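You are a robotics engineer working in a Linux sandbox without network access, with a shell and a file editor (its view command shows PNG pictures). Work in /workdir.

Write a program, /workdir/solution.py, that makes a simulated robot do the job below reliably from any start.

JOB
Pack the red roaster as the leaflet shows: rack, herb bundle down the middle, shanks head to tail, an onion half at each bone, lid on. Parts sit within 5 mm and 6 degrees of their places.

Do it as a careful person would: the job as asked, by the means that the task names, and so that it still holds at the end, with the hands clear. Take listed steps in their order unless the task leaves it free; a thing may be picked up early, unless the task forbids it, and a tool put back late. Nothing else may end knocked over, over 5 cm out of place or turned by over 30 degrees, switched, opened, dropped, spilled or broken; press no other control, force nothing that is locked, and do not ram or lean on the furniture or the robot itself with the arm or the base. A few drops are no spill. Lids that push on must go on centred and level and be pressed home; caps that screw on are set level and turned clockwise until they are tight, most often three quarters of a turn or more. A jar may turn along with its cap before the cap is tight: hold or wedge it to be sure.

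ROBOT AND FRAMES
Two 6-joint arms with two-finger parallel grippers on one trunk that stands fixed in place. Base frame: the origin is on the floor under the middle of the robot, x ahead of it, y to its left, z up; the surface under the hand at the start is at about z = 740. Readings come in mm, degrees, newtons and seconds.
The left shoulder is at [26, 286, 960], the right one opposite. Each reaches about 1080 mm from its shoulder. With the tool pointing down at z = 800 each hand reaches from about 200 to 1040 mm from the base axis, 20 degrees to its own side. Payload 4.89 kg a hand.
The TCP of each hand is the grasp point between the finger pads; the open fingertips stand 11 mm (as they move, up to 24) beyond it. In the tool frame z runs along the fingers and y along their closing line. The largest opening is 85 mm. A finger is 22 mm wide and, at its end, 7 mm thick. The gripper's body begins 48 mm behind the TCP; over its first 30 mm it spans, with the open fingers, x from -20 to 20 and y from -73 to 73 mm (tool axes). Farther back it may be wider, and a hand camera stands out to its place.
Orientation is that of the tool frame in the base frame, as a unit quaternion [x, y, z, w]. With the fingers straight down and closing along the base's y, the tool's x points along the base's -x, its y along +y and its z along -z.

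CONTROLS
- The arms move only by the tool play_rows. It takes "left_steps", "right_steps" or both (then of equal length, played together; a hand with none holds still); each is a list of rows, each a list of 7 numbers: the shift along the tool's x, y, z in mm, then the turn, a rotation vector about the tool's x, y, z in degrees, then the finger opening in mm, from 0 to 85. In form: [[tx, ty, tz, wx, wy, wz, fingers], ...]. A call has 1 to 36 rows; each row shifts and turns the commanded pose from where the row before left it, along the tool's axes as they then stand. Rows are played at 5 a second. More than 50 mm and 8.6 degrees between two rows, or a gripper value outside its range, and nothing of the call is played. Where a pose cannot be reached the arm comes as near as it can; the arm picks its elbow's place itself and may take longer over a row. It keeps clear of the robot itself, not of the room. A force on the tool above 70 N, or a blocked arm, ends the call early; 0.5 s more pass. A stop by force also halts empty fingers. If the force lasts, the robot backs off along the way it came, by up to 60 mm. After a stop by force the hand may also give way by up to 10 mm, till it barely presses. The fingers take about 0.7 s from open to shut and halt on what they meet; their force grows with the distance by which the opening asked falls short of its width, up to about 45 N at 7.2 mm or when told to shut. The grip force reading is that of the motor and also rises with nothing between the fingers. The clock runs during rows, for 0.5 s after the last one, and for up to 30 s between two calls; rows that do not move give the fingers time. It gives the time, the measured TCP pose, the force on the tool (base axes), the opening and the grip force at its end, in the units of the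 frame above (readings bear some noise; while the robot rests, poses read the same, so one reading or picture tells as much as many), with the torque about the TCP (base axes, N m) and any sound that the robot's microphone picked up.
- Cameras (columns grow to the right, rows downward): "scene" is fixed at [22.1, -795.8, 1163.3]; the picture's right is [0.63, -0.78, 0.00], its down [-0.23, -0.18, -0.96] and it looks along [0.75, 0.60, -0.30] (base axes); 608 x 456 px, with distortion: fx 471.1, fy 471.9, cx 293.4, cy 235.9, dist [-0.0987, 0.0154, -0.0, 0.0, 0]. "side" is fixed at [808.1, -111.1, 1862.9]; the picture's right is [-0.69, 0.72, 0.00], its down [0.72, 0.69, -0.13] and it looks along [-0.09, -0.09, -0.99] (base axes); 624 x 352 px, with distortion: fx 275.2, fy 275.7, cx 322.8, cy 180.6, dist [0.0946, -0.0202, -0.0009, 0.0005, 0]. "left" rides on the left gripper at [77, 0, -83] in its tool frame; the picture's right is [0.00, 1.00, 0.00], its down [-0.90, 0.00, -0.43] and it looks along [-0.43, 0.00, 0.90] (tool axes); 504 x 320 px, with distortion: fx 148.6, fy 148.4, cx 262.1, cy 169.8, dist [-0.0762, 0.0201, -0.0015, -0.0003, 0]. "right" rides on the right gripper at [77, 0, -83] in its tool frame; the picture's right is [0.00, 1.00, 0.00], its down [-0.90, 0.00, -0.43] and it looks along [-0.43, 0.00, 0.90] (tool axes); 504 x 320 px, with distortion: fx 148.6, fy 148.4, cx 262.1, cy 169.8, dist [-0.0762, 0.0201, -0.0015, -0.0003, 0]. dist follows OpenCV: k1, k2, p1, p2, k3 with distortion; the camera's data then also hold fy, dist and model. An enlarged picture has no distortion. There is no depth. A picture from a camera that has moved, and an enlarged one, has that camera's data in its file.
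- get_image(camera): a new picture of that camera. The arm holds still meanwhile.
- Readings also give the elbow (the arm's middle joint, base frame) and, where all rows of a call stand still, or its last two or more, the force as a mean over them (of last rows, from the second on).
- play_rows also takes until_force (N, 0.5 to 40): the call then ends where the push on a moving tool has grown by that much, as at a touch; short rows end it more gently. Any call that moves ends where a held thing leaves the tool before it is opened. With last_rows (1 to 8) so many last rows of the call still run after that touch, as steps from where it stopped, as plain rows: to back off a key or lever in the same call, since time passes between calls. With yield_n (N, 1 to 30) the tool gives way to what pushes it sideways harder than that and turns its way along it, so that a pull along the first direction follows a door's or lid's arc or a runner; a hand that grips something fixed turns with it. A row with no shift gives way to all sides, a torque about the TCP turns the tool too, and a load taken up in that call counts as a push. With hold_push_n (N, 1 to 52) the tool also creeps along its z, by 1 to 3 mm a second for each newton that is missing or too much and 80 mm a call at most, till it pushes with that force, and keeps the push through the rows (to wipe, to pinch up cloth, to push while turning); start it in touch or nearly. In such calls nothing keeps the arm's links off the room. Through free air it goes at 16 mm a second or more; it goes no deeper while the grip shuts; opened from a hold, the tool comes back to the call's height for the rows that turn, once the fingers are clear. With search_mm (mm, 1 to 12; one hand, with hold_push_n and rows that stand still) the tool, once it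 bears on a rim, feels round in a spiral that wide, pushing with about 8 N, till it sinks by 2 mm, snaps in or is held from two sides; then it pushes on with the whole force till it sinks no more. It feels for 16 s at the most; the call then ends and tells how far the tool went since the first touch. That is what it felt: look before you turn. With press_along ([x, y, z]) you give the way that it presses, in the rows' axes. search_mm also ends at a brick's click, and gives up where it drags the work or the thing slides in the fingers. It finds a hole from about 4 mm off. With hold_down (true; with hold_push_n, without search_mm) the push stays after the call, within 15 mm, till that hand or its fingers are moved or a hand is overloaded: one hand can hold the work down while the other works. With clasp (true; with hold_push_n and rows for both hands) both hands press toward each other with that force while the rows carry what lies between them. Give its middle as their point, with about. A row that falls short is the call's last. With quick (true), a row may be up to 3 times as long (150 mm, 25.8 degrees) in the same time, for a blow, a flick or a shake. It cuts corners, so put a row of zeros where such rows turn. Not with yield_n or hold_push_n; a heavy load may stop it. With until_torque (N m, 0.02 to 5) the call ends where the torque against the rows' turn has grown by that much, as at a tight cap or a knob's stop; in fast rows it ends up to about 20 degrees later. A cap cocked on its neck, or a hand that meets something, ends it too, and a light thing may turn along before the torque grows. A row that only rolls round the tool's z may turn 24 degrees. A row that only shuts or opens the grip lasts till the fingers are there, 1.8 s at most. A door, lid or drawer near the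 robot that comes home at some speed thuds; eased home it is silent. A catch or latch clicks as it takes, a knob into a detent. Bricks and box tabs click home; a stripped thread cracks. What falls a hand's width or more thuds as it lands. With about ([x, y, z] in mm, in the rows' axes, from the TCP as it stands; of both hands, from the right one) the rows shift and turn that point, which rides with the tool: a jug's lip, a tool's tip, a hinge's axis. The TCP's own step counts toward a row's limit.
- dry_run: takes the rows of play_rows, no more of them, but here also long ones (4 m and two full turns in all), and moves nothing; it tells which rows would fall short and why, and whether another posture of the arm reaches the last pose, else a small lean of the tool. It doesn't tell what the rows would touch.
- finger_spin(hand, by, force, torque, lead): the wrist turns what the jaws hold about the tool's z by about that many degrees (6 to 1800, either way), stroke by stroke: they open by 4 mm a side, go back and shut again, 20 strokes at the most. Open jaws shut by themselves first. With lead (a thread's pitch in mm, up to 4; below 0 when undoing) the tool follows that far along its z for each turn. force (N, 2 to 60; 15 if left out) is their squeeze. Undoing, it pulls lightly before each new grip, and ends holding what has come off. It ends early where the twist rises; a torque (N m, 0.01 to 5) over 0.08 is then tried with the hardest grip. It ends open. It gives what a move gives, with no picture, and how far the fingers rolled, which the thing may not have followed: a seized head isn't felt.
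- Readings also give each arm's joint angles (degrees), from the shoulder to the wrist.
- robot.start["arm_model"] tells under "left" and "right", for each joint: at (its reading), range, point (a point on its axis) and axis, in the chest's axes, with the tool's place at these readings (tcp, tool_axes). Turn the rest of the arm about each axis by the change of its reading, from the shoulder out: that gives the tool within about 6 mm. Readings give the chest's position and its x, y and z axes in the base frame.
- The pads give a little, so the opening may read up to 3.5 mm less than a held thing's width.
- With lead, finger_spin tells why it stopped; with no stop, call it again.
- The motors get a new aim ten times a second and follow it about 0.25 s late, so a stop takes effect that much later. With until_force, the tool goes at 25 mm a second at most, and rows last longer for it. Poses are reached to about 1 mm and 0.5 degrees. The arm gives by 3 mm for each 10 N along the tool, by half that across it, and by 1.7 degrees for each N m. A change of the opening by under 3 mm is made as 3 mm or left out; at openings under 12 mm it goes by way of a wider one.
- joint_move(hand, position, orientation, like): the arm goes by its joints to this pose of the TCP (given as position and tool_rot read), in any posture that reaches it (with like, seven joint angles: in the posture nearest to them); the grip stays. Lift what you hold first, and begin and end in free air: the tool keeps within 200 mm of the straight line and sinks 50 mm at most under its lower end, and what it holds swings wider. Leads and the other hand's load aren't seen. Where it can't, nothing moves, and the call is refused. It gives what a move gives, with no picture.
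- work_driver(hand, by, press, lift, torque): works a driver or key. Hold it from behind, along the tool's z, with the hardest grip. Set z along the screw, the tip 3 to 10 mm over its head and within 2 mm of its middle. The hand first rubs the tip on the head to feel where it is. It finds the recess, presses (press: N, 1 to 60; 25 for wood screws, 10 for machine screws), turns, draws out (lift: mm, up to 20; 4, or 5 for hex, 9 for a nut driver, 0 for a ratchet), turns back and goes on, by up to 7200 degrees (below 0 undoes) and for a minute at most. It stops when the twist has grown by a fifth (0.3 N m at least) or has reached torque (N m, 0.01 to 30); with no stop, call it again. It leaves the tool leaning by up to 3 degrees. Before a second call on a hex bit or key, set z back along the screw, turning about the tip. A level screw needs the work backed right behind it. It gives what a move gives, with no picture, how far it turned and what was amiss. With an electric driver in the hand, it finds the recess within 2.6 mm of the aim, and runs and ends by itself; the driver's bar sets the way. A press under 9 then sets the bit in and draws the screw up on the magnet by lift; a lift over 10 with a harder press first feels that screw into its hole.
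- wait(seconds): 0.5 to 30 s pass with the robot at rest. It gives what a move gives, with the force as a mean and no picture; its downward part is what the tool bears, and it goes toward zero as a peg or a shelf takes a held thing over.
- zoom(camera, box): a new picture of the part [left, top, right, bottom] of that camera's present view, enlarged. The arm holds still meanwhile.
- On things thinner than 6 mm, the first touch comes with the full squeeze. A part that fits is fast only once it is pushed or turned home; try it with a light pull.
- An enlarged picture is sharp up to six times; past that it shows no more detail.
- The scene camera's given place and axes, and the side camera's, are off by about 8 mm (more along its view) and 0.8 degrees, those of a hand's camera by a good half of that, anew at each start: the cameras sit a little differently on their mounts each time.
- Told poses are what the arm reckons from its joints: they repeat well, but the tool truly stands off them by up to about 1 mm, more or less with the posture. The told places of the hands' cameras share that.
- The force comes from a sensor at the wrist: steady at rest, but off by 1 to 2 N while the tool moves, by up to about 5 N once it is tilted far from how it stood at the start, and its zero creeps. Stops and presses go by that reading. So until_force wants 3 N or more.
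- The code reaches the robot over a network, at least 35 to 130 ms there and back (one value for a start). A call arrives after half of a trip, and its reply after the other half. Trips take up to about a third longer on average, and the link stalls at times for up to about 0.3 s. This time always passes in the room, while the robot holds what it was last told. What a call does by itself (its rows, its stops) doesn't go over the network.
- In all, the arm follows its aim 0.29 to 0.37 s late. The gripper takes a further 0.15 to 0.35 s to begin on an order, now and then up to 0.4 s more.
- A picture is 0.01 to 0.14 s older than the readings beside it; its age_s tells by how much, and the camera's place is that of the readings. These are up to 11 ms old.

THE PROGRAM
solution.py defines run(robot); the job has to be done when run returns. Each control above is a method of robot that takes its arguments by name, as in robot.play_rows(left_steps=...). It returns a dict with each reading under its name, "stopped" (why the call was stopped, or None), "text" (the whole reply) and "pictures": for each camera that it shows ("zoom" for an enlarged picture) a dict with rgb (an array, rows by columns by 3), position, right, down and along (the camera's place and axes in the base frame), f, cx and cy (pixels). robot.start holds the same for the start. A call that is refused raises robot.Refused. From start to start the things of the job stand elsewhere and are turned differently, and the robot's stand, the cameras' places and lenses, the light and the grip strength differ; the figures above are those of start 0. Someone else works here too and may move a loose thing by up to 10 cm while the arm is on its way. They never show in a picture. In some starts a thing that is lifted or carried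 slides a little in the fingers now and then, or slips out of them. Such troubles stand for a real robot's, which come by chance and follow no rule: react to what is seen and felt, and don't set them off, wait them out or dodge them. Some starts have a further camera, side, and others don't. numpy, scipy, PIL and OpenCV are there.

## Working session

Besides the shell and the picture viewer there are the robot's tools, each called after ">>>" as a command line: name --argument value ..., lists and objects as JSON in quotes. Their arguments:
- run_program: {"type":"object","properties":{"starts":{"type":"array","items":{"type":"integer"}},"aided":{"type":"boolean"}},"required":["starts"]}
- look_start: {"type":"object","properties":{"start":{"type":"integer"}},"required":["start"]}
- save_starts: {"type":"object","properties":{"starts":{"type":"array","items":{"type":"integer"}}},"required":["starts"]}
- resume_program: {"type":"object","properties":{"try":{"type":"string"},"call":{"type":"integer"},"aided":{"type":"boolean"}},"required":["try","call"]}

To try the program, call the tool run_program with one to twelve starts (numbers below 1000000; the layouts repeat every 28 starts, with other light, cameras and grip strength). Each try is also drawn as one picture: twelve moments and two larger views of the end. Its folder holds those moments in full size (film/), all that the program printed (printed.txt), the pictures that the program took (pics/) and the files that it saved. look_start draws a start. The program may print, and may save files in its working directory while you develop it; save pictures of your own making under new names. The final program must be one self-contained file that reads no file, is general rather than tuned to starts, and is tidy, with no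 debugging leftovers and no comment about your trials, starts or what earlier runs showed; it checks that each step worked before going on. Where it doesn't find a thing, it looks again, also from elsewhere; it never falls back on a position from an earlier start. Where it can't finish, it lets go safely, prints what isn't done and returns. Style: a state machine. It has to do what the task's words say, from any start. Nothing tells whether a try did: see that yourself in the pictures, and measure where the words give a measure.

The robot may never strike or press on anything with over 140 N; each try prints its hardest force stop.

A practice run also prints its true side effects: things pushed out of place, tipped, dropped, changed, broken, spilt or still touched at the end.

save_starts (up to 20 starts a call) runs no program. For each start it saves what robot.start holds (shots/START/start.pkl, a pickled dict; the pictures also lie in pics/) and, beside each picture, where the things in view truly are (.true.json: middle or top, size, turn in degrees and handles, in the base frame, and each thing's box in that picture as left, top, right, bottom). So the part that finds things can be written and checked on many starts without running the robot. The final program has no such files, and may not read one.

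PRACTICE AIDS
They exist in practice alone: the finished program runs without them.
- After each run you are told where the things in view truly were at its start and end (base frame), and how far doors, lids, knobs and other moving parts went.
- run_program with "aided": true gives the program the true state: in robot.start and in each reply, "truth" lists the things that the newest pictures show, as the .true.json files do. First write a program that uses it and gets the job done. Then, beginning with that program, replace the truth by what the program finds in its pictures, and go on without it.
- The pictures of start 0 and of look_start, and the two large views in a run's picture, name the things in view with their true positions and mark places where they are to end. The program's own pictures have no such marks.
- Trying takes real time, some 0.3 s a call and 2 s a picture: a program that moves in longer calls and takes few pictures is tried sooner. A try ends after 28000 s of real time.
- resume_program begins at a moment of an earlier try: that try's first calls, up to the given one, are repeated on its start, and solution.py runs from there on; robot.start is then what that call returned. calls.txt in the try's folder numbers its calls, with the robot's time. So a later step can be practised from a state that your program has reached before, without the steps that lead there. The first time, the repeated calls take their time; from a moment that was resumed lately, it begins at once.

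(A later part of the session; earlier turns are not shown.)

>>> run_program --starts '[360,361,362,363,364,365,366,367,368,369,370,371]'

```text
start 360: the program ran to its end; ended at 682 s after 336 calls; force stops 0; side effects: none; picture: runs/050_start360/film.png
truly, at the start (base frame, mm): red roaster middle [756.0, -221.0, 784.0], turned -93.0 degrees; roasting rack middle [785.0, -25.0, 771.0], turned -90.0 degrees; seared lamb shank middle [638.0, 224.0, 778.0], turned 1.0 degrees; red onion half middle [816.0, 227.0, 766.0], turned 101.0 degrees; seared lamb shank middle [693.0, 114.0, 778.0], turned 0.0 degrees; red onion half middle [833.0, 104.0, 766.0], turned 34.0 degrees; herb bundle middle [928.0, 87.0, 761.0], turned 74.0 degrees; red roaster lid middle [770.0, -444.0, 770.0], turned -88.0 degrees; white prep board middle [785.0, 153.0, 746.0], turned -90.0 degrees
truly, at the end (base frame, mm): red roaster middle [756.0, -221.0, 784.0], turned -93.0 degrees; roasting rack middle [757.0, -222.0, 775.0], turned -93.0 degrees; seared lamb shank middle [781.0, -265.0, 779.0], turned 178.0 degrees; red onion half middle [684.0, -256.0, 767.0], turned 115.0 degrees; seared lamb shank middle [731.0, -178.0, 779.0], turned -2.0 degrees; red onion half middle [827.0, -187.0, 767.0], turned 46.0 degrees; herb bundle middle [756.0, -221.0, 762.0], turned 87.0 degrees; red roaster lid middle [757.0, -221.0, 850.0], turned -93.0 degrees
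Setback: stopped in row 6 (right hand): the held thing left the tool; the commanded pose is now the measured one
Setback: stopped in row 5 (right hand): the held thing left the tool; the commanded pose is now the measured one
Setback: stopped in row 5 (right hand): the held thing left the tool; the commanded pose is now the measured one
Setback: the onion half met something over its place
The roaster is packed.

start 361: the program ran to its end; ended at 679 s after 327 calls; force stops 0; side effects: none; picture: runs/050_start361/film.png
truly, at the start (base frame, mm): red roaster middle [857.0, -127.0, 784.0], turned -91.0 degrees; roasting rack middle [831.0, 60.0, 771.0], turned -90.0 degrees; seared lamb shank middle [727.0, 309.0, 778.0], turned -12.0 degrees; red onion half middle [846.0, 288.0, 766.0], turned 102.0 degrees; seared lamb shank middle [745.0, 205.0, 778.0], turned 3.0 degrees; red onion half middle [922.0, 246.0, 766.0], turned -173.0 degrees; herb bundle middle [1022.0, 234.0, 757.0], turned -119.0 degrees; red roaster lid middle [835.0, -337.0, 770.0], turned -90.0 degrees; white prep board middle [834.0, 250.0, 746.0], turned -87.0 degrees
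truly, at the end (base frame, mm): red roaster middle [857.0, -127.0, 784.0], turned -91.0 degrees; roasting rack middle [857.0, -127.0, 775.0], turned -91.0 degrees; seared lamb shank middle [885.0, -170.0, 779.0], turned 178.0 degrees; red onion half middle [927.0, -91.0, 767.0], turned 101.0 degrees; seared lamb shank middle [830.0, -87.0, 779.0], turned -1.0 degrees; red onion half middle [787.0, -165.0, 767.0], turned -170.0 degrees; herb bundle middle [856.0, -129.0, 762.0], turned -91.0 degrees; red roaster lid middle [857.0, -128.0, 850.0], turned -91.0 degrees
Setback: the shank has moved
The roaster is packed.

start 362: the program ran to its end; ended at 703 s after 338 calls; force stops 0; side effects: none; picture: runs/050_start362/film.png
truly, at the start (base frame, mm): red roaster middle [829.0, -225.0, 784.0], turned -89.0 degrees; roasting rack middle [863.0, -27.0, 771.0], turned -92.0 degrees; seared lamb shank middle [771.0, 218.0, 778.0], turned 32.0 degrees; red onion half middle [928.0, 197.0, 766.0], turned 160.0 degrees; seared lamb shank middle [784.0, 117.0, 778.0], turned 1.0 degrees; red onion half middle [925.0, 110.0, 766.0], turned -40.0 degrees; herb bundle middle [1020.0, 181.0, 761.0], turned -45.0 degrees; red roaster lid middle [846.0, -443.0, 770.0], turned -93.0 degrees; white prep board middle [875.0, 158.0, 746.0], turned -89.0 degrees
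truly, at the end (base frame, mm): red roaster middle [829.0, -225.0, 784.0], turned -89.0 degrees; roasting rack middle [828.0, -226.0, 775.0], turned 90.0 degrees; seared lamb shank middle [857.0, -266.0, 779.0], turned -180.0 degrees; red onion half middle [898.0, -187.0, 767.0], turned 172.0 degrees; seared lamb shank middle [801.0, -185.0, 779.0], turned 1.0 degrees; red onion half middle [760.0, -264.0, 767.0], turned -21.0 degrees; herb bundle middle [830.0, -225.0, 762.0], turned -89.0 degrees; red roaster lid middle [829.0, -225.0, 850.0], turned -89.0 degrees
Setback: the fingers have not closed on the rack as they should
The rack is not where it was.
Setback: the lid met something over its place
The roaster is packed.

start 363: the program ran to its end; ended at 808 s after 607 calls; force stops 0; side effects: none; picture: runs/050_start363/film.png
truly, at the start (base frame, mm): red roaster middle [747.0, -276.0, 784.0], turned -85.0 degrees; roasting rack middle [673.0, -82.0, 771.0], turned 89.0 degrees; seared lamb shank middle [599.0, 141.0, 778.0], turned 10.0 degrees; red onion half middle [770.0, 131.0, 766.0], turned -90.0 degrees; seared lamb shank middle [648.0, 54.0, 778.0], turned 0.0 degrees; red onion half middle [773.0, 65.0, 766.0], turned -93.0 degrees; herb bundle middle [892.0, 83.0, 761.0], turned 88.0 degrees; red roaster lid middle [671.0, -501.0, 770.0], turned -90.0 degrees; white prep board middle [740.0, 92.0, 746.0], turned -90.0 degrees
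truly, at the end (base frame, mm): red roaster middle [747.0, -276.0, 784.0], turned -85.0 degrees; roasting rack middle [748.0, -276.0, 775.0], turned -85.0 degrees; seared lamb shank middle [599.0, 141.0, 778.0], turned 10.0 degrees; red onion half middle [770.0, 131.0, 766.0], turned -90.0 degrees; seared lamb shank middle [648.0, 54.0, 778.0], turned 0.0 degrees; red onion half middle [773.0, 65.0, 766.0], turned -93.0 degrees; herb bundle middle [728.0, -184.0, 749.0], turned 100.0 degrees; red roaster lid middle [671.0, -501.0, 770.0], turned -90.0 degrees
Setback: the fingers have not closed on the herb bundle as they should
The herb bundle is not where it was.
Setback: stopped in row 8 (right hand): the held thing left the tool; the commanded pose is now the measured one
Setback: no grip on the herb bundle
Setback: no grip on the herb bundle
Setback: the herb bundle is not where it was in the roaster
The herb bundle is not where it was.
The herb bundle is not where it was.
The herb bundle is not where it was.
The herb bundle is not where it was.
The herb bundle is not where it was.
The herb bundle is not where it was.
The herb bundle is not where it was.
Cannot go on: no herb bundle is to be seen
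Not in place: herb bundle, left shank, right shank, far onion half, near onion half, lid

start 364: the program ran to its end; ended at 596 s after 283 calls; force stops 0; side effects: none; picture: runs/050_start364/film.png
truly, at the start (base frame, mm): red roaster middle [753.0, -324.0, 784.0], turned -88.0 degrees; roasting rack middle [750.0, -125.0, 771.0], turned -95.0 degrees; seared lamb shank middle [724.0, 101.0, 778.0], turned -1.0 degrees; red onion half middle [834.0, 146.0, 763.0], turned 82.0 degrees; seared lamb shank middle [723.0, 23.0, 778.0], turned -1.0 degrees; red onion half middle [839.0, 13.0, 766.0], turned 86.0 degrees; herb bundle middle [970.0, 123.0, 761.0], turned 180.0 degrees; red roaster lid middle [753.0, -538.0, 770.0], turned -89.0 degrees; white prep board middle [815.0, 61.0, 746.0], turned -91.0 degrees
truly, at the end (base frame, mm): red roaster middle [753.0, -324.0, 784.0], turned -88.0 degrees; roasting rack middle [752.0, -325.0, 775.0], turned 92.0 degrees; seared lamb shank middle [781.0, -365.0, 779.0], turned -179.0 degrees; red onion half middle [684.0, -364.0, 767.0], turned 21.0 degrees; seared lamb shank middle [723.0, -284.0, 779.0], turned 2.0 degrees; red onion half middle [821.0, -284.0, 767.0], turned 121.0 degrees; herb bundle middle [752.0, -325.0, 762.0], turned -88.0 degrees; red roaster lid middle [753.0, -324.0, 850.0], turned -88.0 degrees
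Setback: stopped in row 5 (right hand): the held thing left the tool; the commanded pose is now the measured one
Setback: stopped in row 8 (left hand): the held thing left the tool; the commanded pose is now the measured one
The roaster is packed.

start 365: the program ran to its end; ended at 413 s after 200 calls; force stops 0; side effects: none; picture: runs/050_start365/film.png
truly, at the start (base frame, mm): red roaster middle [720.0, -330.0, 784.0], turned -94.0 degrees; roasting rack middle [751.0, -132.0, 771.0], turned -92.0 degrees; seared lamb shank middle [614.0, 116.0, 778.0], turned -180.0 degrees; red onion half middle [773.0, 90.0, 766.0], turned -87.0 degrees; seared lamb shank middle [625.0, 26.0, 778.0], turned 175.0 degrees; red onion half middle [750.0, 18.0, 766.0], turned -170.0 degrees; herb bundle middle [894.0, 18.0, 761.0], turned -41.0 degrees; red roaster lid middle [735.0, -537.0, 770.0], turned -90.0 degrees; white prep board middle [745.0, 49.0, 746.0], turned -87.0 degrees; leaflet middle [1026.0, -352.0, 873.0], turned -99.0 degrees
truly, at the end (base frame, mm): red roaster middle [720.0, -330.0, 784.0], turned -94.0 degrees; roasting rack middle [720.0, -330.0, 775.0], turned -94.0 degrees; seared lamb shank middle [744.0, -373.0, 779.0], turned 176.0 degrees; red onion half middle [792.0, -297.0, 767.0], turned -66.0 degrees; seared lamb shank middle [696.0, -287.0, 779.0], turned -4.0 degrees; red onion half middle [647.0, -364.0, 767.0], turned -141.0 degrees; herb bundle middle [720.0, -331.0, 762.0], turned -94.0 degrees; red roaster lid middle [720.0, -330.0, 850.0], turned -94.0 degrees
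The roaster is packed.

start 366: the program ran to its end; ended at 612 s after 304 calls; force stops 0; side effects: none; picture: runs/050_start366/film.png
truly, at the start (base frame, mm): red roaster middle [718.0, -278.0, 784.0], turned -89.0 degrees; roasting rack middle [669.0, -89.0, 771.0], turned -89.0 degrees; seared lamb shank middle [685.0, 231.0, 762.0], turned 155.0 degrees; red onion half middle [775.0, 140.0, 766.0], turned -88.0 degrees; seared lamb shank middle [656.0, 57.0, 778.0], turned 2.0 degrees; red onion half middle [759.0, 45.0, 766.0], turned -91.0 degrees; herb bundle middle [914.0, 136.0, 761.0], turned -112.0 degrees; red roaster lid middle [755.0, -501.0, 770.0], turned -91.0 degrees; white prep board middle [746.0, 100.0, 746.0], turned -88.0 degrees
truly, at the end (base frame, mm): red roaster middle [718.0, -278.0, 784.0], turned -89.0 degrees; roasting rack middle [718.0, -277.0, 775.0], turned -89.0 degrees; seared lamb shank middle [746.0, -319.0, 779.0], turned 179.0 degrees; red onion half middle [649.0, -316.0, 767.0], turned -15.0 degrees; seared lamb shank middle [689.0, -237.0, 779.0], turned 1.0 degrees; red onion half middle [787.0, -239.0, 767.0], turned -63.0 degrees; herb bundle middle [717.0, -278.0, 762.0], turned -89.0 degrees; red roaster lid middle [718.0, -278.0, 850.0], turned -90.0 degrees
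Setback: the shank has moved
The shank is not where it was.
The roaster is packed.

start 367: the program ran to its end; ended at 713 s after 353 calls; force stops 0; side effects: none; picture: runs/050_start367/film.png
truly, at the start (base frame, mm): red roaster middle [841.0, -236.0, 784.0], turned -88.0 degrees; roasting rack middle [855.0, -44.0, 771.0], turned -90.0 degrees; seared lamb shank middle [752.0, 197.0, 778.0], turned 165.0 degrees; red onion half middle [865.0, 192.0, 766.0], turned -90.0 degrees; seared lamb shank middle [743.0, 114.0, 778.0], turned 0.0 degrees; red onion half middle [859.0, 97.0, 766.0], turned 151.0 degrees; herb bundle middle [971.0, 204.0, 761.0], turned -59.0 degrees; red roaster lid middle [802.0, -441.0, 770.0], turned -89.0 degrees
truly, at the end (base frame, mm): red roaster middle [841.0, -236.0, 784.0], turned -88.0 degrees; roasting rack middle [841.0, -237.0, 775.0], turned -89.0 degrees; seared lamb shank middle [869.0, -277.0, 779.0], turned -179.0 degrees; red onion half middle [773.0, -278.0, 767.0], turned -12.0 degrees; seared lamb shank middle [812.0, -196.0, 779.0], turned 2.0 degrees; red onion half middle [910.0, -197.0, 767.0], turned 175.0 degrees; herb bundle middle [841.0, -237.0, 762.0], turned -88.0 degrees; red roaster lid middle [841.0, -237.0, 850.0], turned -88.0 degrees
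Setback: the fingers have not closed on the rack as they should
The rack is not where it was.
Setback: stopped in row 7 (left hand): the held thing left the tool; the commanded pose is now the measured one
Setback: stopped in row 7 (left hand): the held thing left the tool; the commanded pose is now the measured one
Setback: stopped in row 8 (left hand): the held thing left the tool; the commanded pose is now the measured one
The roaster is packed.

start 368: the program ran to its end; ended at 2480 s after 978 calls; force stops 0; side effects: none; picture: runs/050_start368/film.png
truly, at the start (base frame, mm): red roaster middle [883.0, -262.0, 784.0], turned -90.0 degrees; roasting rack middle [833.0, -65.0, 771.0], turned -94.0 degrees; seared lamb shank middle [791.0, 152.0, 778.0], turned 0.0 degrees; red onion half middle [913.0, 151.0, 766.0], turned -90.0 degrees; seared lamb shank middle [790.0, 74.0, 778.0], turned 0.0 degrees; red onion half middle [912.0, 73.0, 766.0], turned -90.0 degrees; herb bundle middle [1049.0, 70.0, 761.0], turned -72.0 degrees; red roaster lid middle [886.0, -478.0, 770.0], turned -85.0 degrees
truly, at the end (base frame, mm): red roaster middle [883.0, -262.0, 784.0], turned -90.0 degrees; roasting rack middle [883.0, -261.0, 775.0], turned -90.0 degrees; seared lamb shank middle [791.0, 151.0, 778.0], turned -1.0 degrees; red onion half middle [913.0, 150.0, 766.0], turned -91.0 degrees; seared lamb shank middle [790.0, 74.0, 778.0], turned -1.0 degrees; red onion half middle [912.0, 73.0, 766.0], turned -91.0 degrees; herb bundle middle [1082.0, 40.0, 749.0], turned -31.0 degrees; red roaster lid middle [886.0, -478.0, 770.0], turned -85.0 degrees
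Setback: stopped in row 5 (left hand): the held thing left the tool; the commanded pose is now the measured one
Setback: no grip on the herb bundle
Setback: no grip on the herb bundle
Setback: no grip on the herb bundle
Setback: no grip on the herb bundle
Setback: no grip on the herb bundle
Setback: no grip on the herb bundle
Setback: no grip on the herb bundle
Setback: no grip on the herb bundle
Setback: no grip on the herb bundle
Setback: no grip on the herb bundle
Setback: no grip on the herb bundle
Setback: no grip on the herb bundle
Setback: no grip on the herb bundle
Setback: no grip on the herb bundle
Setback: no grip on the herb bundle
Setback: no grip on the herb bundle
Setback: no grip on the herb bundle
Setback: no grip on the herb bundle
Setback: no grip on the herb bundle
Setback: no grip on the herb bundle
Setback: no grip on the herb bundle
Setback: no grip on the herb bundle
Setback: no grip on the herb bundle
Setback: no grip on the herb bundle
Setback: no grip on the herb bundle
Setback: no grip on the herb bundle
Setback: no grip on the herb bundle
Setback: no grip on the herb bundle
Setback: no grip on the herb bundle
Setback: no grip on the herb bundle
Setback: no grip on the herb bundle
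Setback: no grip on the herb bundle
Setback: no grip on the herb bundle
Setback: no grip on the herb bundle
Setback: no grip on the herb bundle
Setback: no grip on the herb bundle
Setback: no grip on the herb bundle
Setback: no grip on the herb bundle
Setback: no grip on the herb bundle
Setback: no grip on the herb bundle
Setback: no grip on the herb bundle
Setback: no grip on the herb bundle
Setback: no grip on the herb bundle
Setback: no grip on the herb bundle
Setback: no grip on the herb bundle
Setback: no grip on the herb bundle
Setback: no grip on the herb bundle
Setback: no grip on the herb bundle
Setback: no grip on the herb bundle
Not in place: herb bundle, left shank, right shank, far onion half, near onion half, lid

start 369: the program ran to its end; ended at 738 s after 361 calls; force stops 0; side effects: none; picture: runs/050_start369/film.png
truly, at the start (base frame, mm): red roaster middle [788.0, -135.0, 784.0], turned -90.0 degrees; roasting rack middle [724.0, 67.0, 771.0], turned 98.0 degrees; seared lamb shank middle [678.0, 317.0, 778.0], turned -177.0 degrees; red onion half middle [876.0, 319.0, 766.0], turned 40.0 degrees; seared lamb shank middle [675.0, 212.0, 778.0], turned -16.0 degrees; red onion half middle [889.0, 159.0, 760.0], turned 169.0 degrees; herb bundle middle [983.0, 187.0, 749.0], turned -69.0 degrees; red roaster lid middle [779.0, -339.0, 770.0], turned -88.0 degrees; white prep board middle [785.0, 255.0, 746.0], turned -89.0 degrees
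truly, at the end (base frame, mm): red roaster middle [788.0, -135.0, 784.0], turned -90.0 degrees; roasting rack middle [788.0, -134.0, 775.0], turned 90.0 degrees; seared lamb shank middle [817.0, -176.0, 779.0], turned 179.0 degrees; red onion half middle [858.0, -97.0, 767.0], turned 32.0 degrees; seared lamb shank middle [761.0, -92.0, 779.0], turned 1.0 degrees; red onion half middle [717.0, -172.0, 767.0], turned -117.0 degrees; herb bundle middle [788.0, -134.0, 762.0], turned -90.0 degrees; red roaster lid middle [788.0, -135.0, 850.0], turned -90.0 degrees
Setback: the fingers did not get to the herb bundle
Setback: the fingers did not get to the herb bundle
Setback: the shank has moved
The shank is not where it was.
The roaster is packed.

start 370: the program ran to its end; ended at 994 s after 451 calls; force stops 0; side effects: none; picture: runs/050_start370/film.png
truly, at the start (base frame, mm): red roaster middle [790.0, -216.0, 784.0], turned -93.0 degrees; roasting rack middle [785.0, -25.0, 771.0], turned -90.0 degrees; seared lamb shank middle [661.0, 211.0, 778.0], turned -171.0 degrees; red onion half middle [818.0, 186.0, 766.0], turned -91.0 degrees; seared lamb shank middle [605.0, 28.0, 765.0], turned -103.0 degrees; red onion half middle [816.0, 109.0, 766.0], turned -91.0 degrees; herb bundle middle [939.0, 145.0, 761.0], turned -5.0 degrees; red roaster lid middle [710.0, -438.0, 770.0], turned 83.0 degrees
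truly, at the end (base frame, mm): red roaster middle [790.0, -216.0, 784.0], turned -93.0 degrees; roasting rack middle [790.0, -215.0, 775.0], turned -93.0 degrees; seared lamb shank middle [764.0, -172.0, 779.0], turned -2.0 degrees; red onion half middle [862.0, -183.0, 767.0], turned -83.0 degrees; seared lamb shank middle [816.0, -258.0, 779.0], turned 176.0 degrees; red onion half middle [718.0, -250.0, 767.0], turned 4.0 degrees; herb bundle middle [790.0, -216.0, 762.0], turned 86.0 degrees; red roaster lid middle [790.0, -215.0, 850.0], turned 86.0 degrees
Setback: the shank met something over its place
Setback: stopped in row 6 (right hand): the held thing left the tool; the commanded pose is now the measured one
Setback: stopped in row 7 (right hand): the held thing left the tool; the commanded pose is now the measured one
Setback: stopped in row 5 (right hand): the held thing left the tool; the commanded pose is now the measured one
Setback: the onion half has left the hand
The roaster is packed.

start 371: the program ran to its end; ended at 610 s after 282 calls; force stops 0; side effects: none; picture: runs/050_start371/film.png
truly, at the start (base frame, mm): red roaster middle [857.0, -174.0, 784.0], turned -84.0 degrees; roasting rack middle [885.0, 25.0, 771.0], turned -90.0 degrees; seared lamb shank middle [813.0, 244.0, 778.0], turned -2.0 degrees; red onion half middle [925.0, 252.0, 766.0], turned 101.0 degrees; seared lamb shank middle [811.0, 166.0, 778.0], turned -2.0 degrees; red onion half middle [913.0, 154.0, 766.0], turned -15.0 degrees; herb bundle middle [1010.0, 241.0, 761.0], turned 153.0 degrees; red roaster lid middle [885.0, -387.0, 770.0], turned -90.0 degrees; white prep board middle [904.0, 202.0, 746.0], turned -92.0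 degrees
truly, at the end (base frame, mm): red roaster middle [857.0, -174.0, 784.0], turned -84.0 degrees; roasting rack middle [857.0, -174.0, 775.0], turned -84.0 degrees; seared lamb shank middle [889.0, -212.0, 779.0], turned -174.0 degrees; red onion half middle [791.0, -219.0, 767.0], turned 113.0 degrees; seared lamb shank middle [824.0, -135.0, 779.0], turned 5.0 degrees; red onion half middle [922.0, -129.0, 767.0], turned 5.0 degrees; herb bundle middle [856.0, -174.0, 762.0], turned 96.0 degrees; red roaster lid middle [857.0, -174.0, 850.0], turned -84.0 degrees
The roaster is packed.
```

View /workdir/runs/050_start363/film.png

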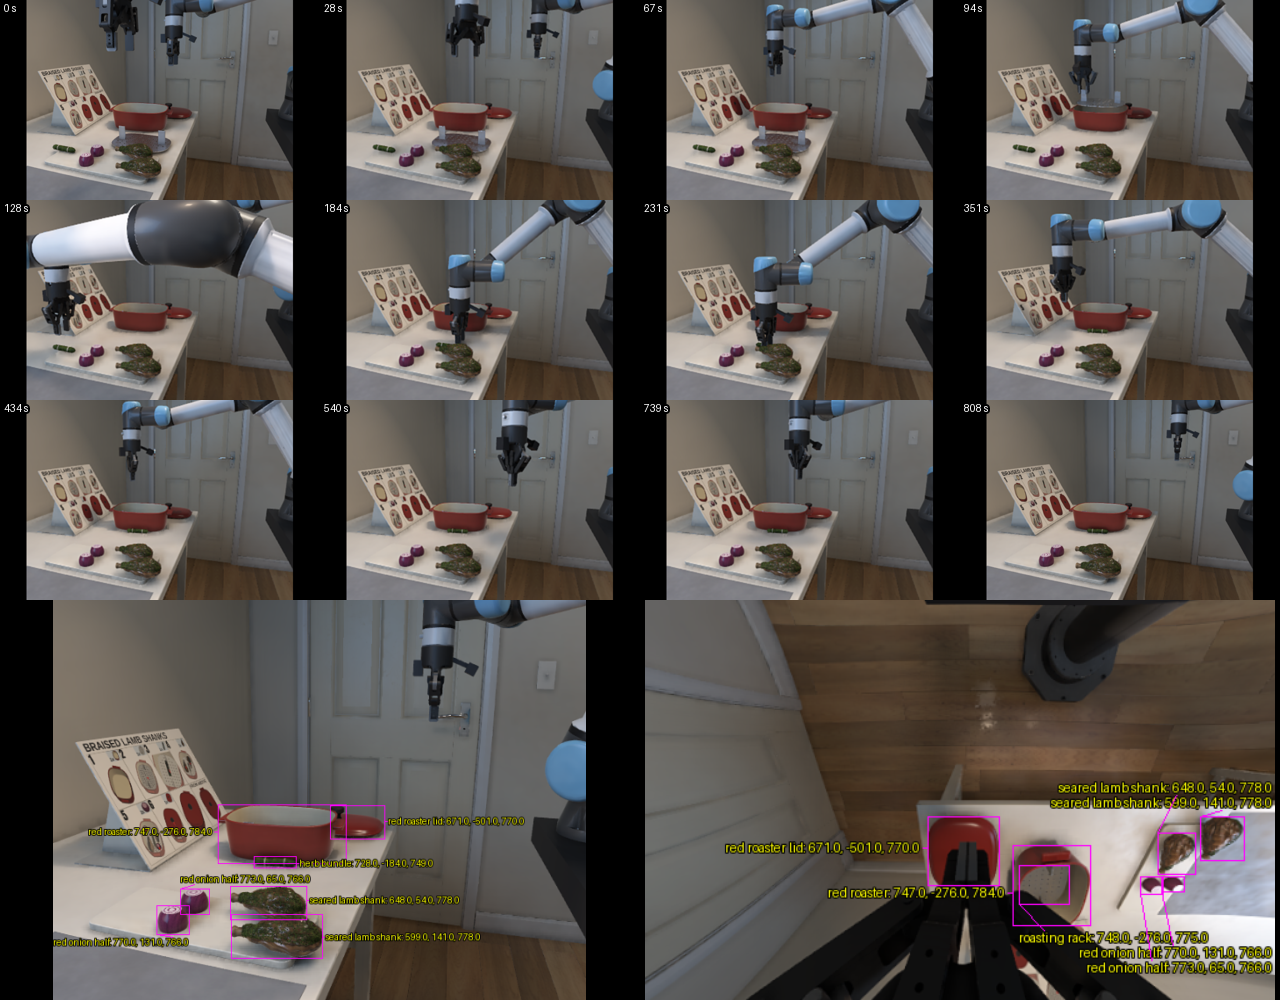

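View /workdir/runs/050_start368/film.png

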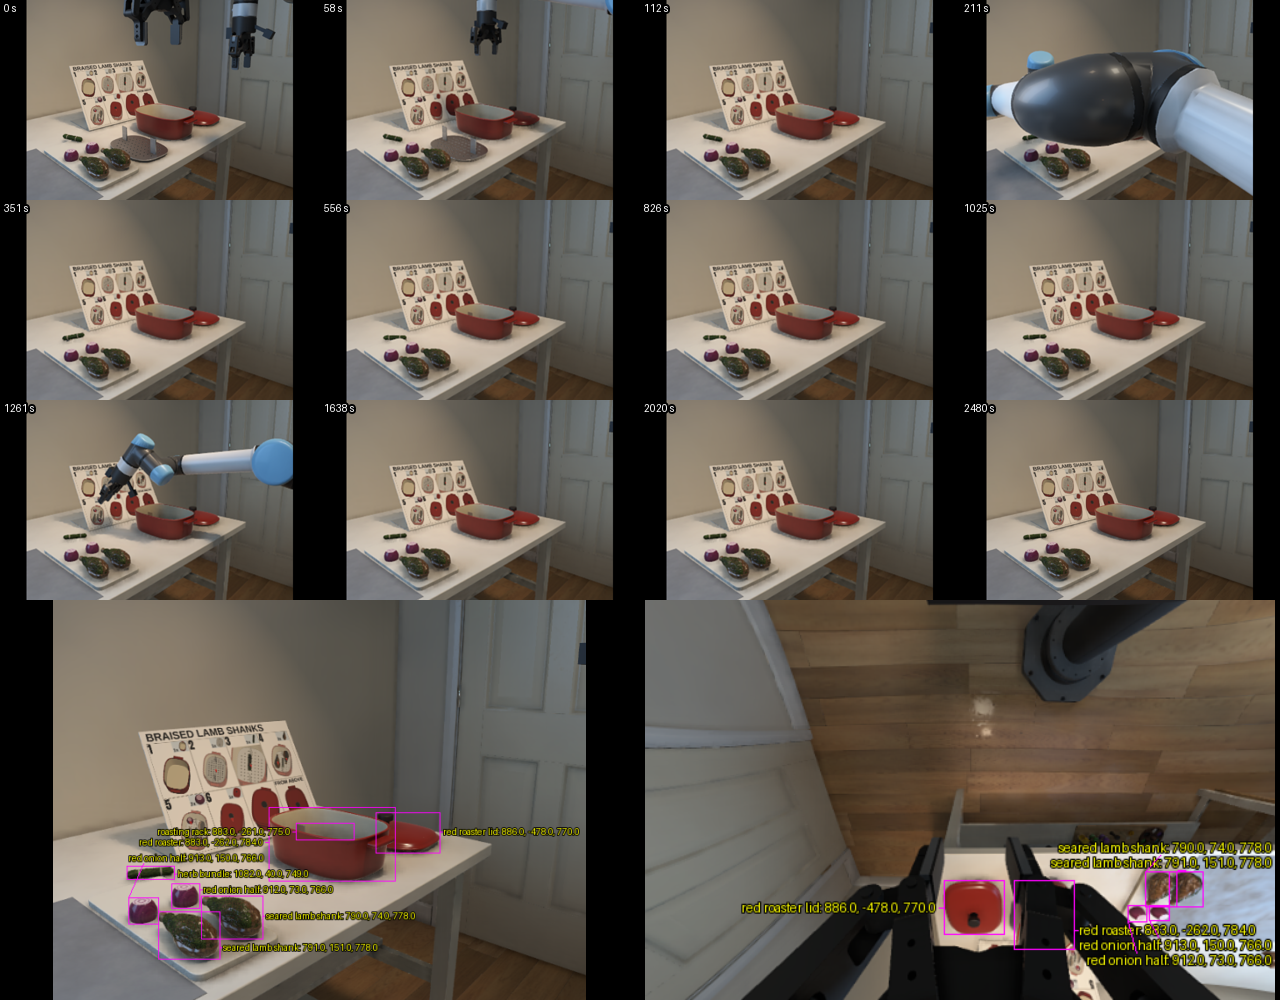

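```bash
cd /workdir && cat src/d_plan.py; ls runs/050_start363 runs/050_start368; ls runs/050_start363/pics | wc -l
```

```text
# ---------------------------------------------------------------------------------------------
# Planning how to take a part from where it lies to where it should lie

ROOMY = 12.0                # more clearance than this gains nothing
TIGHTEST = -2.0             # and with less than this no grip is tried
APPROACH = 60.0             # the hand comes and goes slowly over this length
LIFT = 70.0                 # a part has to be within reach up to this far over where it rests
NUDGE = 36.0                # how far the fingers push a thing that they cannot grip
WRIST = 70.0                # room needed round the middle of a wrist joint

Stance = namedtuple("Stance", "cost pose floor")    # pose: of the part
Plan = namedtuple("Plan", "grip start goal pick_margin put_margin")


class Thing:
    """A part that has been seen."""

    def __init__(self, shape, pose):
        self.shape, self.pose = shape, pose
        self.is_level = self.is_staged = False
        self.bumps = []             # where fingertips were stopped on their way to it
        self.corrections = self.nudges = 0


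def raised(pose, height):
    return shift(0, 0, height) @ pose


def backed(tool, length=APPROACH):
    """A tool pose drawn back from the part: as steeply up as the plane of the jaws allows."""
    return shift(*length * unit([0, 0, 1] - tool[2, 1] * tool[:3, 1])) @ tool


@functools.lru_cache(maxsize=None)
def gripper_points(opening):
    """Points all over the fingers, and on the connector, camera and wrist behind them."""
    points = [(x, side * y, z)
              for half, corners in finger_blocks(opening)
              for a, b in zip(corners, corners[1:] + corners[:1])
              for y, z in np.linspace(a, b, int(np.hypot(*np.subtract(a, b)) / 5) + 1, False)
              for x in np.linspace(-half, half, 5) for side in (1, -1)]
    points += itertools.product((-54, -42, -31), (-20, 0, 20), (-73, -92, -111))
    points += [(x, y, z) for x, z in ((85, -73), (97, -95), (64, -83)) for y in (-13, 0, 13)]
    return np.concatenate([points] + [oval(40, 40, 2, 16) + [0, 0, z] for z in (-93, -135, -175)])


def clearance(points, things):
    """The least distance from these points to these things, up to ROOMY. Firm things give less."""
    points, room = points[points[:, 2] < TABLE + 105], ROOMY
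    for thing in things:
        near = points[np.hypot(*(points - thing.pose[:3, 3]).T[:2]) < thing.shape.size + ROOMY]
        if len(near):
            least = thing.shape.distance(apply(inverse(thing.pose), near)).min()
            room = min(room, least, 2 * least if thing.shape.firm else least)
    return room


def hand_room(tool, opening, floor, others):
    """The clearance of the gripper at a pose and on its ways from there, and its lowest point."""
    points = apply(tool, gripper_points(round(opening)))
    lowest = points[:, 2].min()
    room = clearance(points, others) if lowest > floor + 1.5 else -np.inf
    if room < TIGHTEST:
        return room, lowest
    tips = points[points[:, 2] < lowest + 10]
    swept = [points[::3] + way for way in np.linspace(0, (backed(tool) - tool)[:3, 3], 6)]
    swept += [tips + [0, 0, 12], tips + [0, 0, 24]]
    return min(room, clearance(np.concatenate(swept), others)), lowest


def wrist_is_clear(arm, tool, things):
    joints = arm.wrist(tool)
    lowest = joints[:, 2].min() - WRIST
    return lowest > TABLE + 105 or lowest > TABLE and all(
        thing.shape.distance(apply(inverse(thing.pose), joints)).min() > WRIST for thing in things)


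def swings_clear(shape, pose, grip, others):
    """Whether a part has room to turn as the fingers close, if they meet it at an angle."""
    swung = pose @ grip.entry.tool @ inverse(grip.hold.tool)
    return grip.entry.width == grip.hold.width or clearance(apply(swung, shape.points), others) > 1


def stance(shape, pose, cost=0.0):
    """A part with the floor that it rests on. The height of a leaning part is less sure."""
    floor = apply(pose, shape.points)[:, 2].min() - 2.0 * (tilt_of(pose) > 1)
    return Stance(cost, pose, max(floor, TABLE))


def best_stance(arm, jaws, stances, others, least_room, budget, kerb=TABLE, bumps=()):
    """The cheapest of these stances for the jaws, with its full cost; None if all are over budget.

    Under the height kerb, and near the bumps, the fingers might meet something that is not known.
    """
    best = None
    for cost, pose, floor in stances:
        tool = pose @ jaws.tool
        cost += (tilt_of(tool @ DOWN) / 30) ** 2 + 0.004 * abs(arm.reach(tool)[1])
        for bump, tip in itertools.product(bumps, fingertips(tool, jaws.width)):
            cost += 1.5 / (1 + (np.hypot(*(bump - tip)[:2]) / 10) ** 2)
        if cost < budget and all(map(arm.reaches, (tool, raised(tool, LIFT), backed(tool)))):
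            room, lowest = hand_room(tool, jaws.width + 4, floor, others)
            if room >= least_room and wrist_is_clear(arm, tool, others):
                cost += 12 / (room + 3) + 0.15 * max(0.0, max(floor + 4, kerb) - lowest)
                if cost < budget:
                    best, budget = Stance(cost, pose, floor), cost
    return best


def finger_margin(jaws, held, others, widest=8):
    """How far to open each finger from the part: as near to it as to anything else."""
    def least_gap(margin):
        opening = jaws.width + 2 * margin
        return min(margin, hand_room(held.pose @ jaws.tool, opening, held.floor, others)[0])

    return max((margin for margin in (2, 3, 4, 6, 8) if margin <= widest), key=least_gap)


def plan_transfer(arm, thing, goals, others, mishaps):
    """The best grip by which an arm can take a thing to one of these stances, or None.

    After mishaps a sure hold counts for more and room for less, and the choice is varied.
    """
    shape, chance = thing.shape, np.random.default_rng(mishaps)
    least_room = max(TIGHTEST, 0.5 - 0.5 * mishaps - 1.5 * thing.is_staged)
    starts = [stance(shape, thing.pose @ turn) for turn in shape.turns()]
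    grips = [grip._replace(cost=grip.cost * (1 + 0.3 * mishaps) + chance.uniform(0, 0.4 * mishaps))
             for grip in shape.grips(thing.pose)]
    best, budget = None, np.inf
    for grip in sorted(grips, key=lambda grip: grip.cost):
        if grip.cost >= budget:
            break
        free = [start for start in starts if swings_clear(shape, start.pose, grip, others)]
        pick = best_stance(arm, grip.entry, free, others, least_room, budget - grip.cost,
                           TABLE + BOARD + 2, thing.bumps)
        put = pick and best_stance(arm, grip.hold, goals, others, least_room,
                                   budget - grip.cost - pick.cost)
        if put:
            best, budget = (grip, pick, put), grip.cost + put.cost + pick.cost
    if best is None:
        return None
    grip, pick, put = best
    widest = (8, 3, 2)[len(thing.bumps) // 2 % 3]
    return Plan(grip, pick.pose, put.pose, finger_margin(grip.entry, pick, others, widest),
                finger_margin(grip.hold, put, others))


def shoulders(points, heading):
    """Stances of the shut fingertips from which to push these points: the lower, the better.

    Where there is no room behind the part, the fingers press on its top and draw it.
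    """
    frame = level(*points.mean(0), heading)
    local = apply(inverse(frame), points)
    for across in np.linspace(-0.3, 0.3, 5) * np.ptp(local[:, 1]):
        strip = local[np.abs(local[:, 1] - across) < 9]
        top = strip[:, 2].max()
        for depth, behind in ((12, 10), (8, 10), (4, 10), (0, 0), (0, -4), (0, -8)):
            back = strip[strip[:, 2] > top - depth - 0.5, 0].min() - behind
            yield Stance(0.4 * (12 - depth) + 0.04 * abs(across) + 0.15 * max(0, -behind),
                         frame @ shift(back, across, top - depth), TABLE + 4)


def plan_nudge(arm, thing, others, target, mishaps):
    """A tool pose from which to push a piece of food toward free room, and the way; or None.

    Fingers that point back against the way tend to slide off.
    """
    chance, angles = np.random.default_rng(mishaps), (0, -15, 15, -30, 30)
    points = apply(thing.pose, thing.shape.points[::3])
    firm = [other for other in others if other.shape.firm]
    ways = [(0.05 * gap(shift(*way) @ thing.pose, target) + chance.uniform(0, 0.3 * mishaps)
             - 0.5 * clearance(points + way, others), way) for way in oval(NUDGE, NUDGE, 2, 16)]
    best, budget = None, np.inf
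    for cost, way in sorted(ways, key=lambda pair: pair[0])[:4]:
        stances = [start._replace(cost=cost + start.cost + chance.uniform(0, 0.2 * mishaps))
                   for start in shoulders(points, np.degrees(np.arctan2(way[1], way[0])))]
        for lean, pitch, yaw in itertools.product(angles, angles, range(0, 360, 45)):
            jaws, risk = pinch((0, 0, 0), 0.0, 0.0, lean, pitch, yaw).hold, 0.15 * max(0, pitch)
            start = best_stance(arm, jaws, stances, others, 0.5, budget - risk)
            if start and hand_room(shift(*way) @ start.pose @ jaws.tool, 0, TABLE, firm)[0] > 0:
                best, budget = (start.pose @ jaws.tool, way), start.cost + risk
    return best
runs/050_start363:
calls.txt
film
film.png
pics
printed.txt
solution.py

runs/050_start368:
calls.txt
film
film.png
pics
printed.txt
solution.py
554
```

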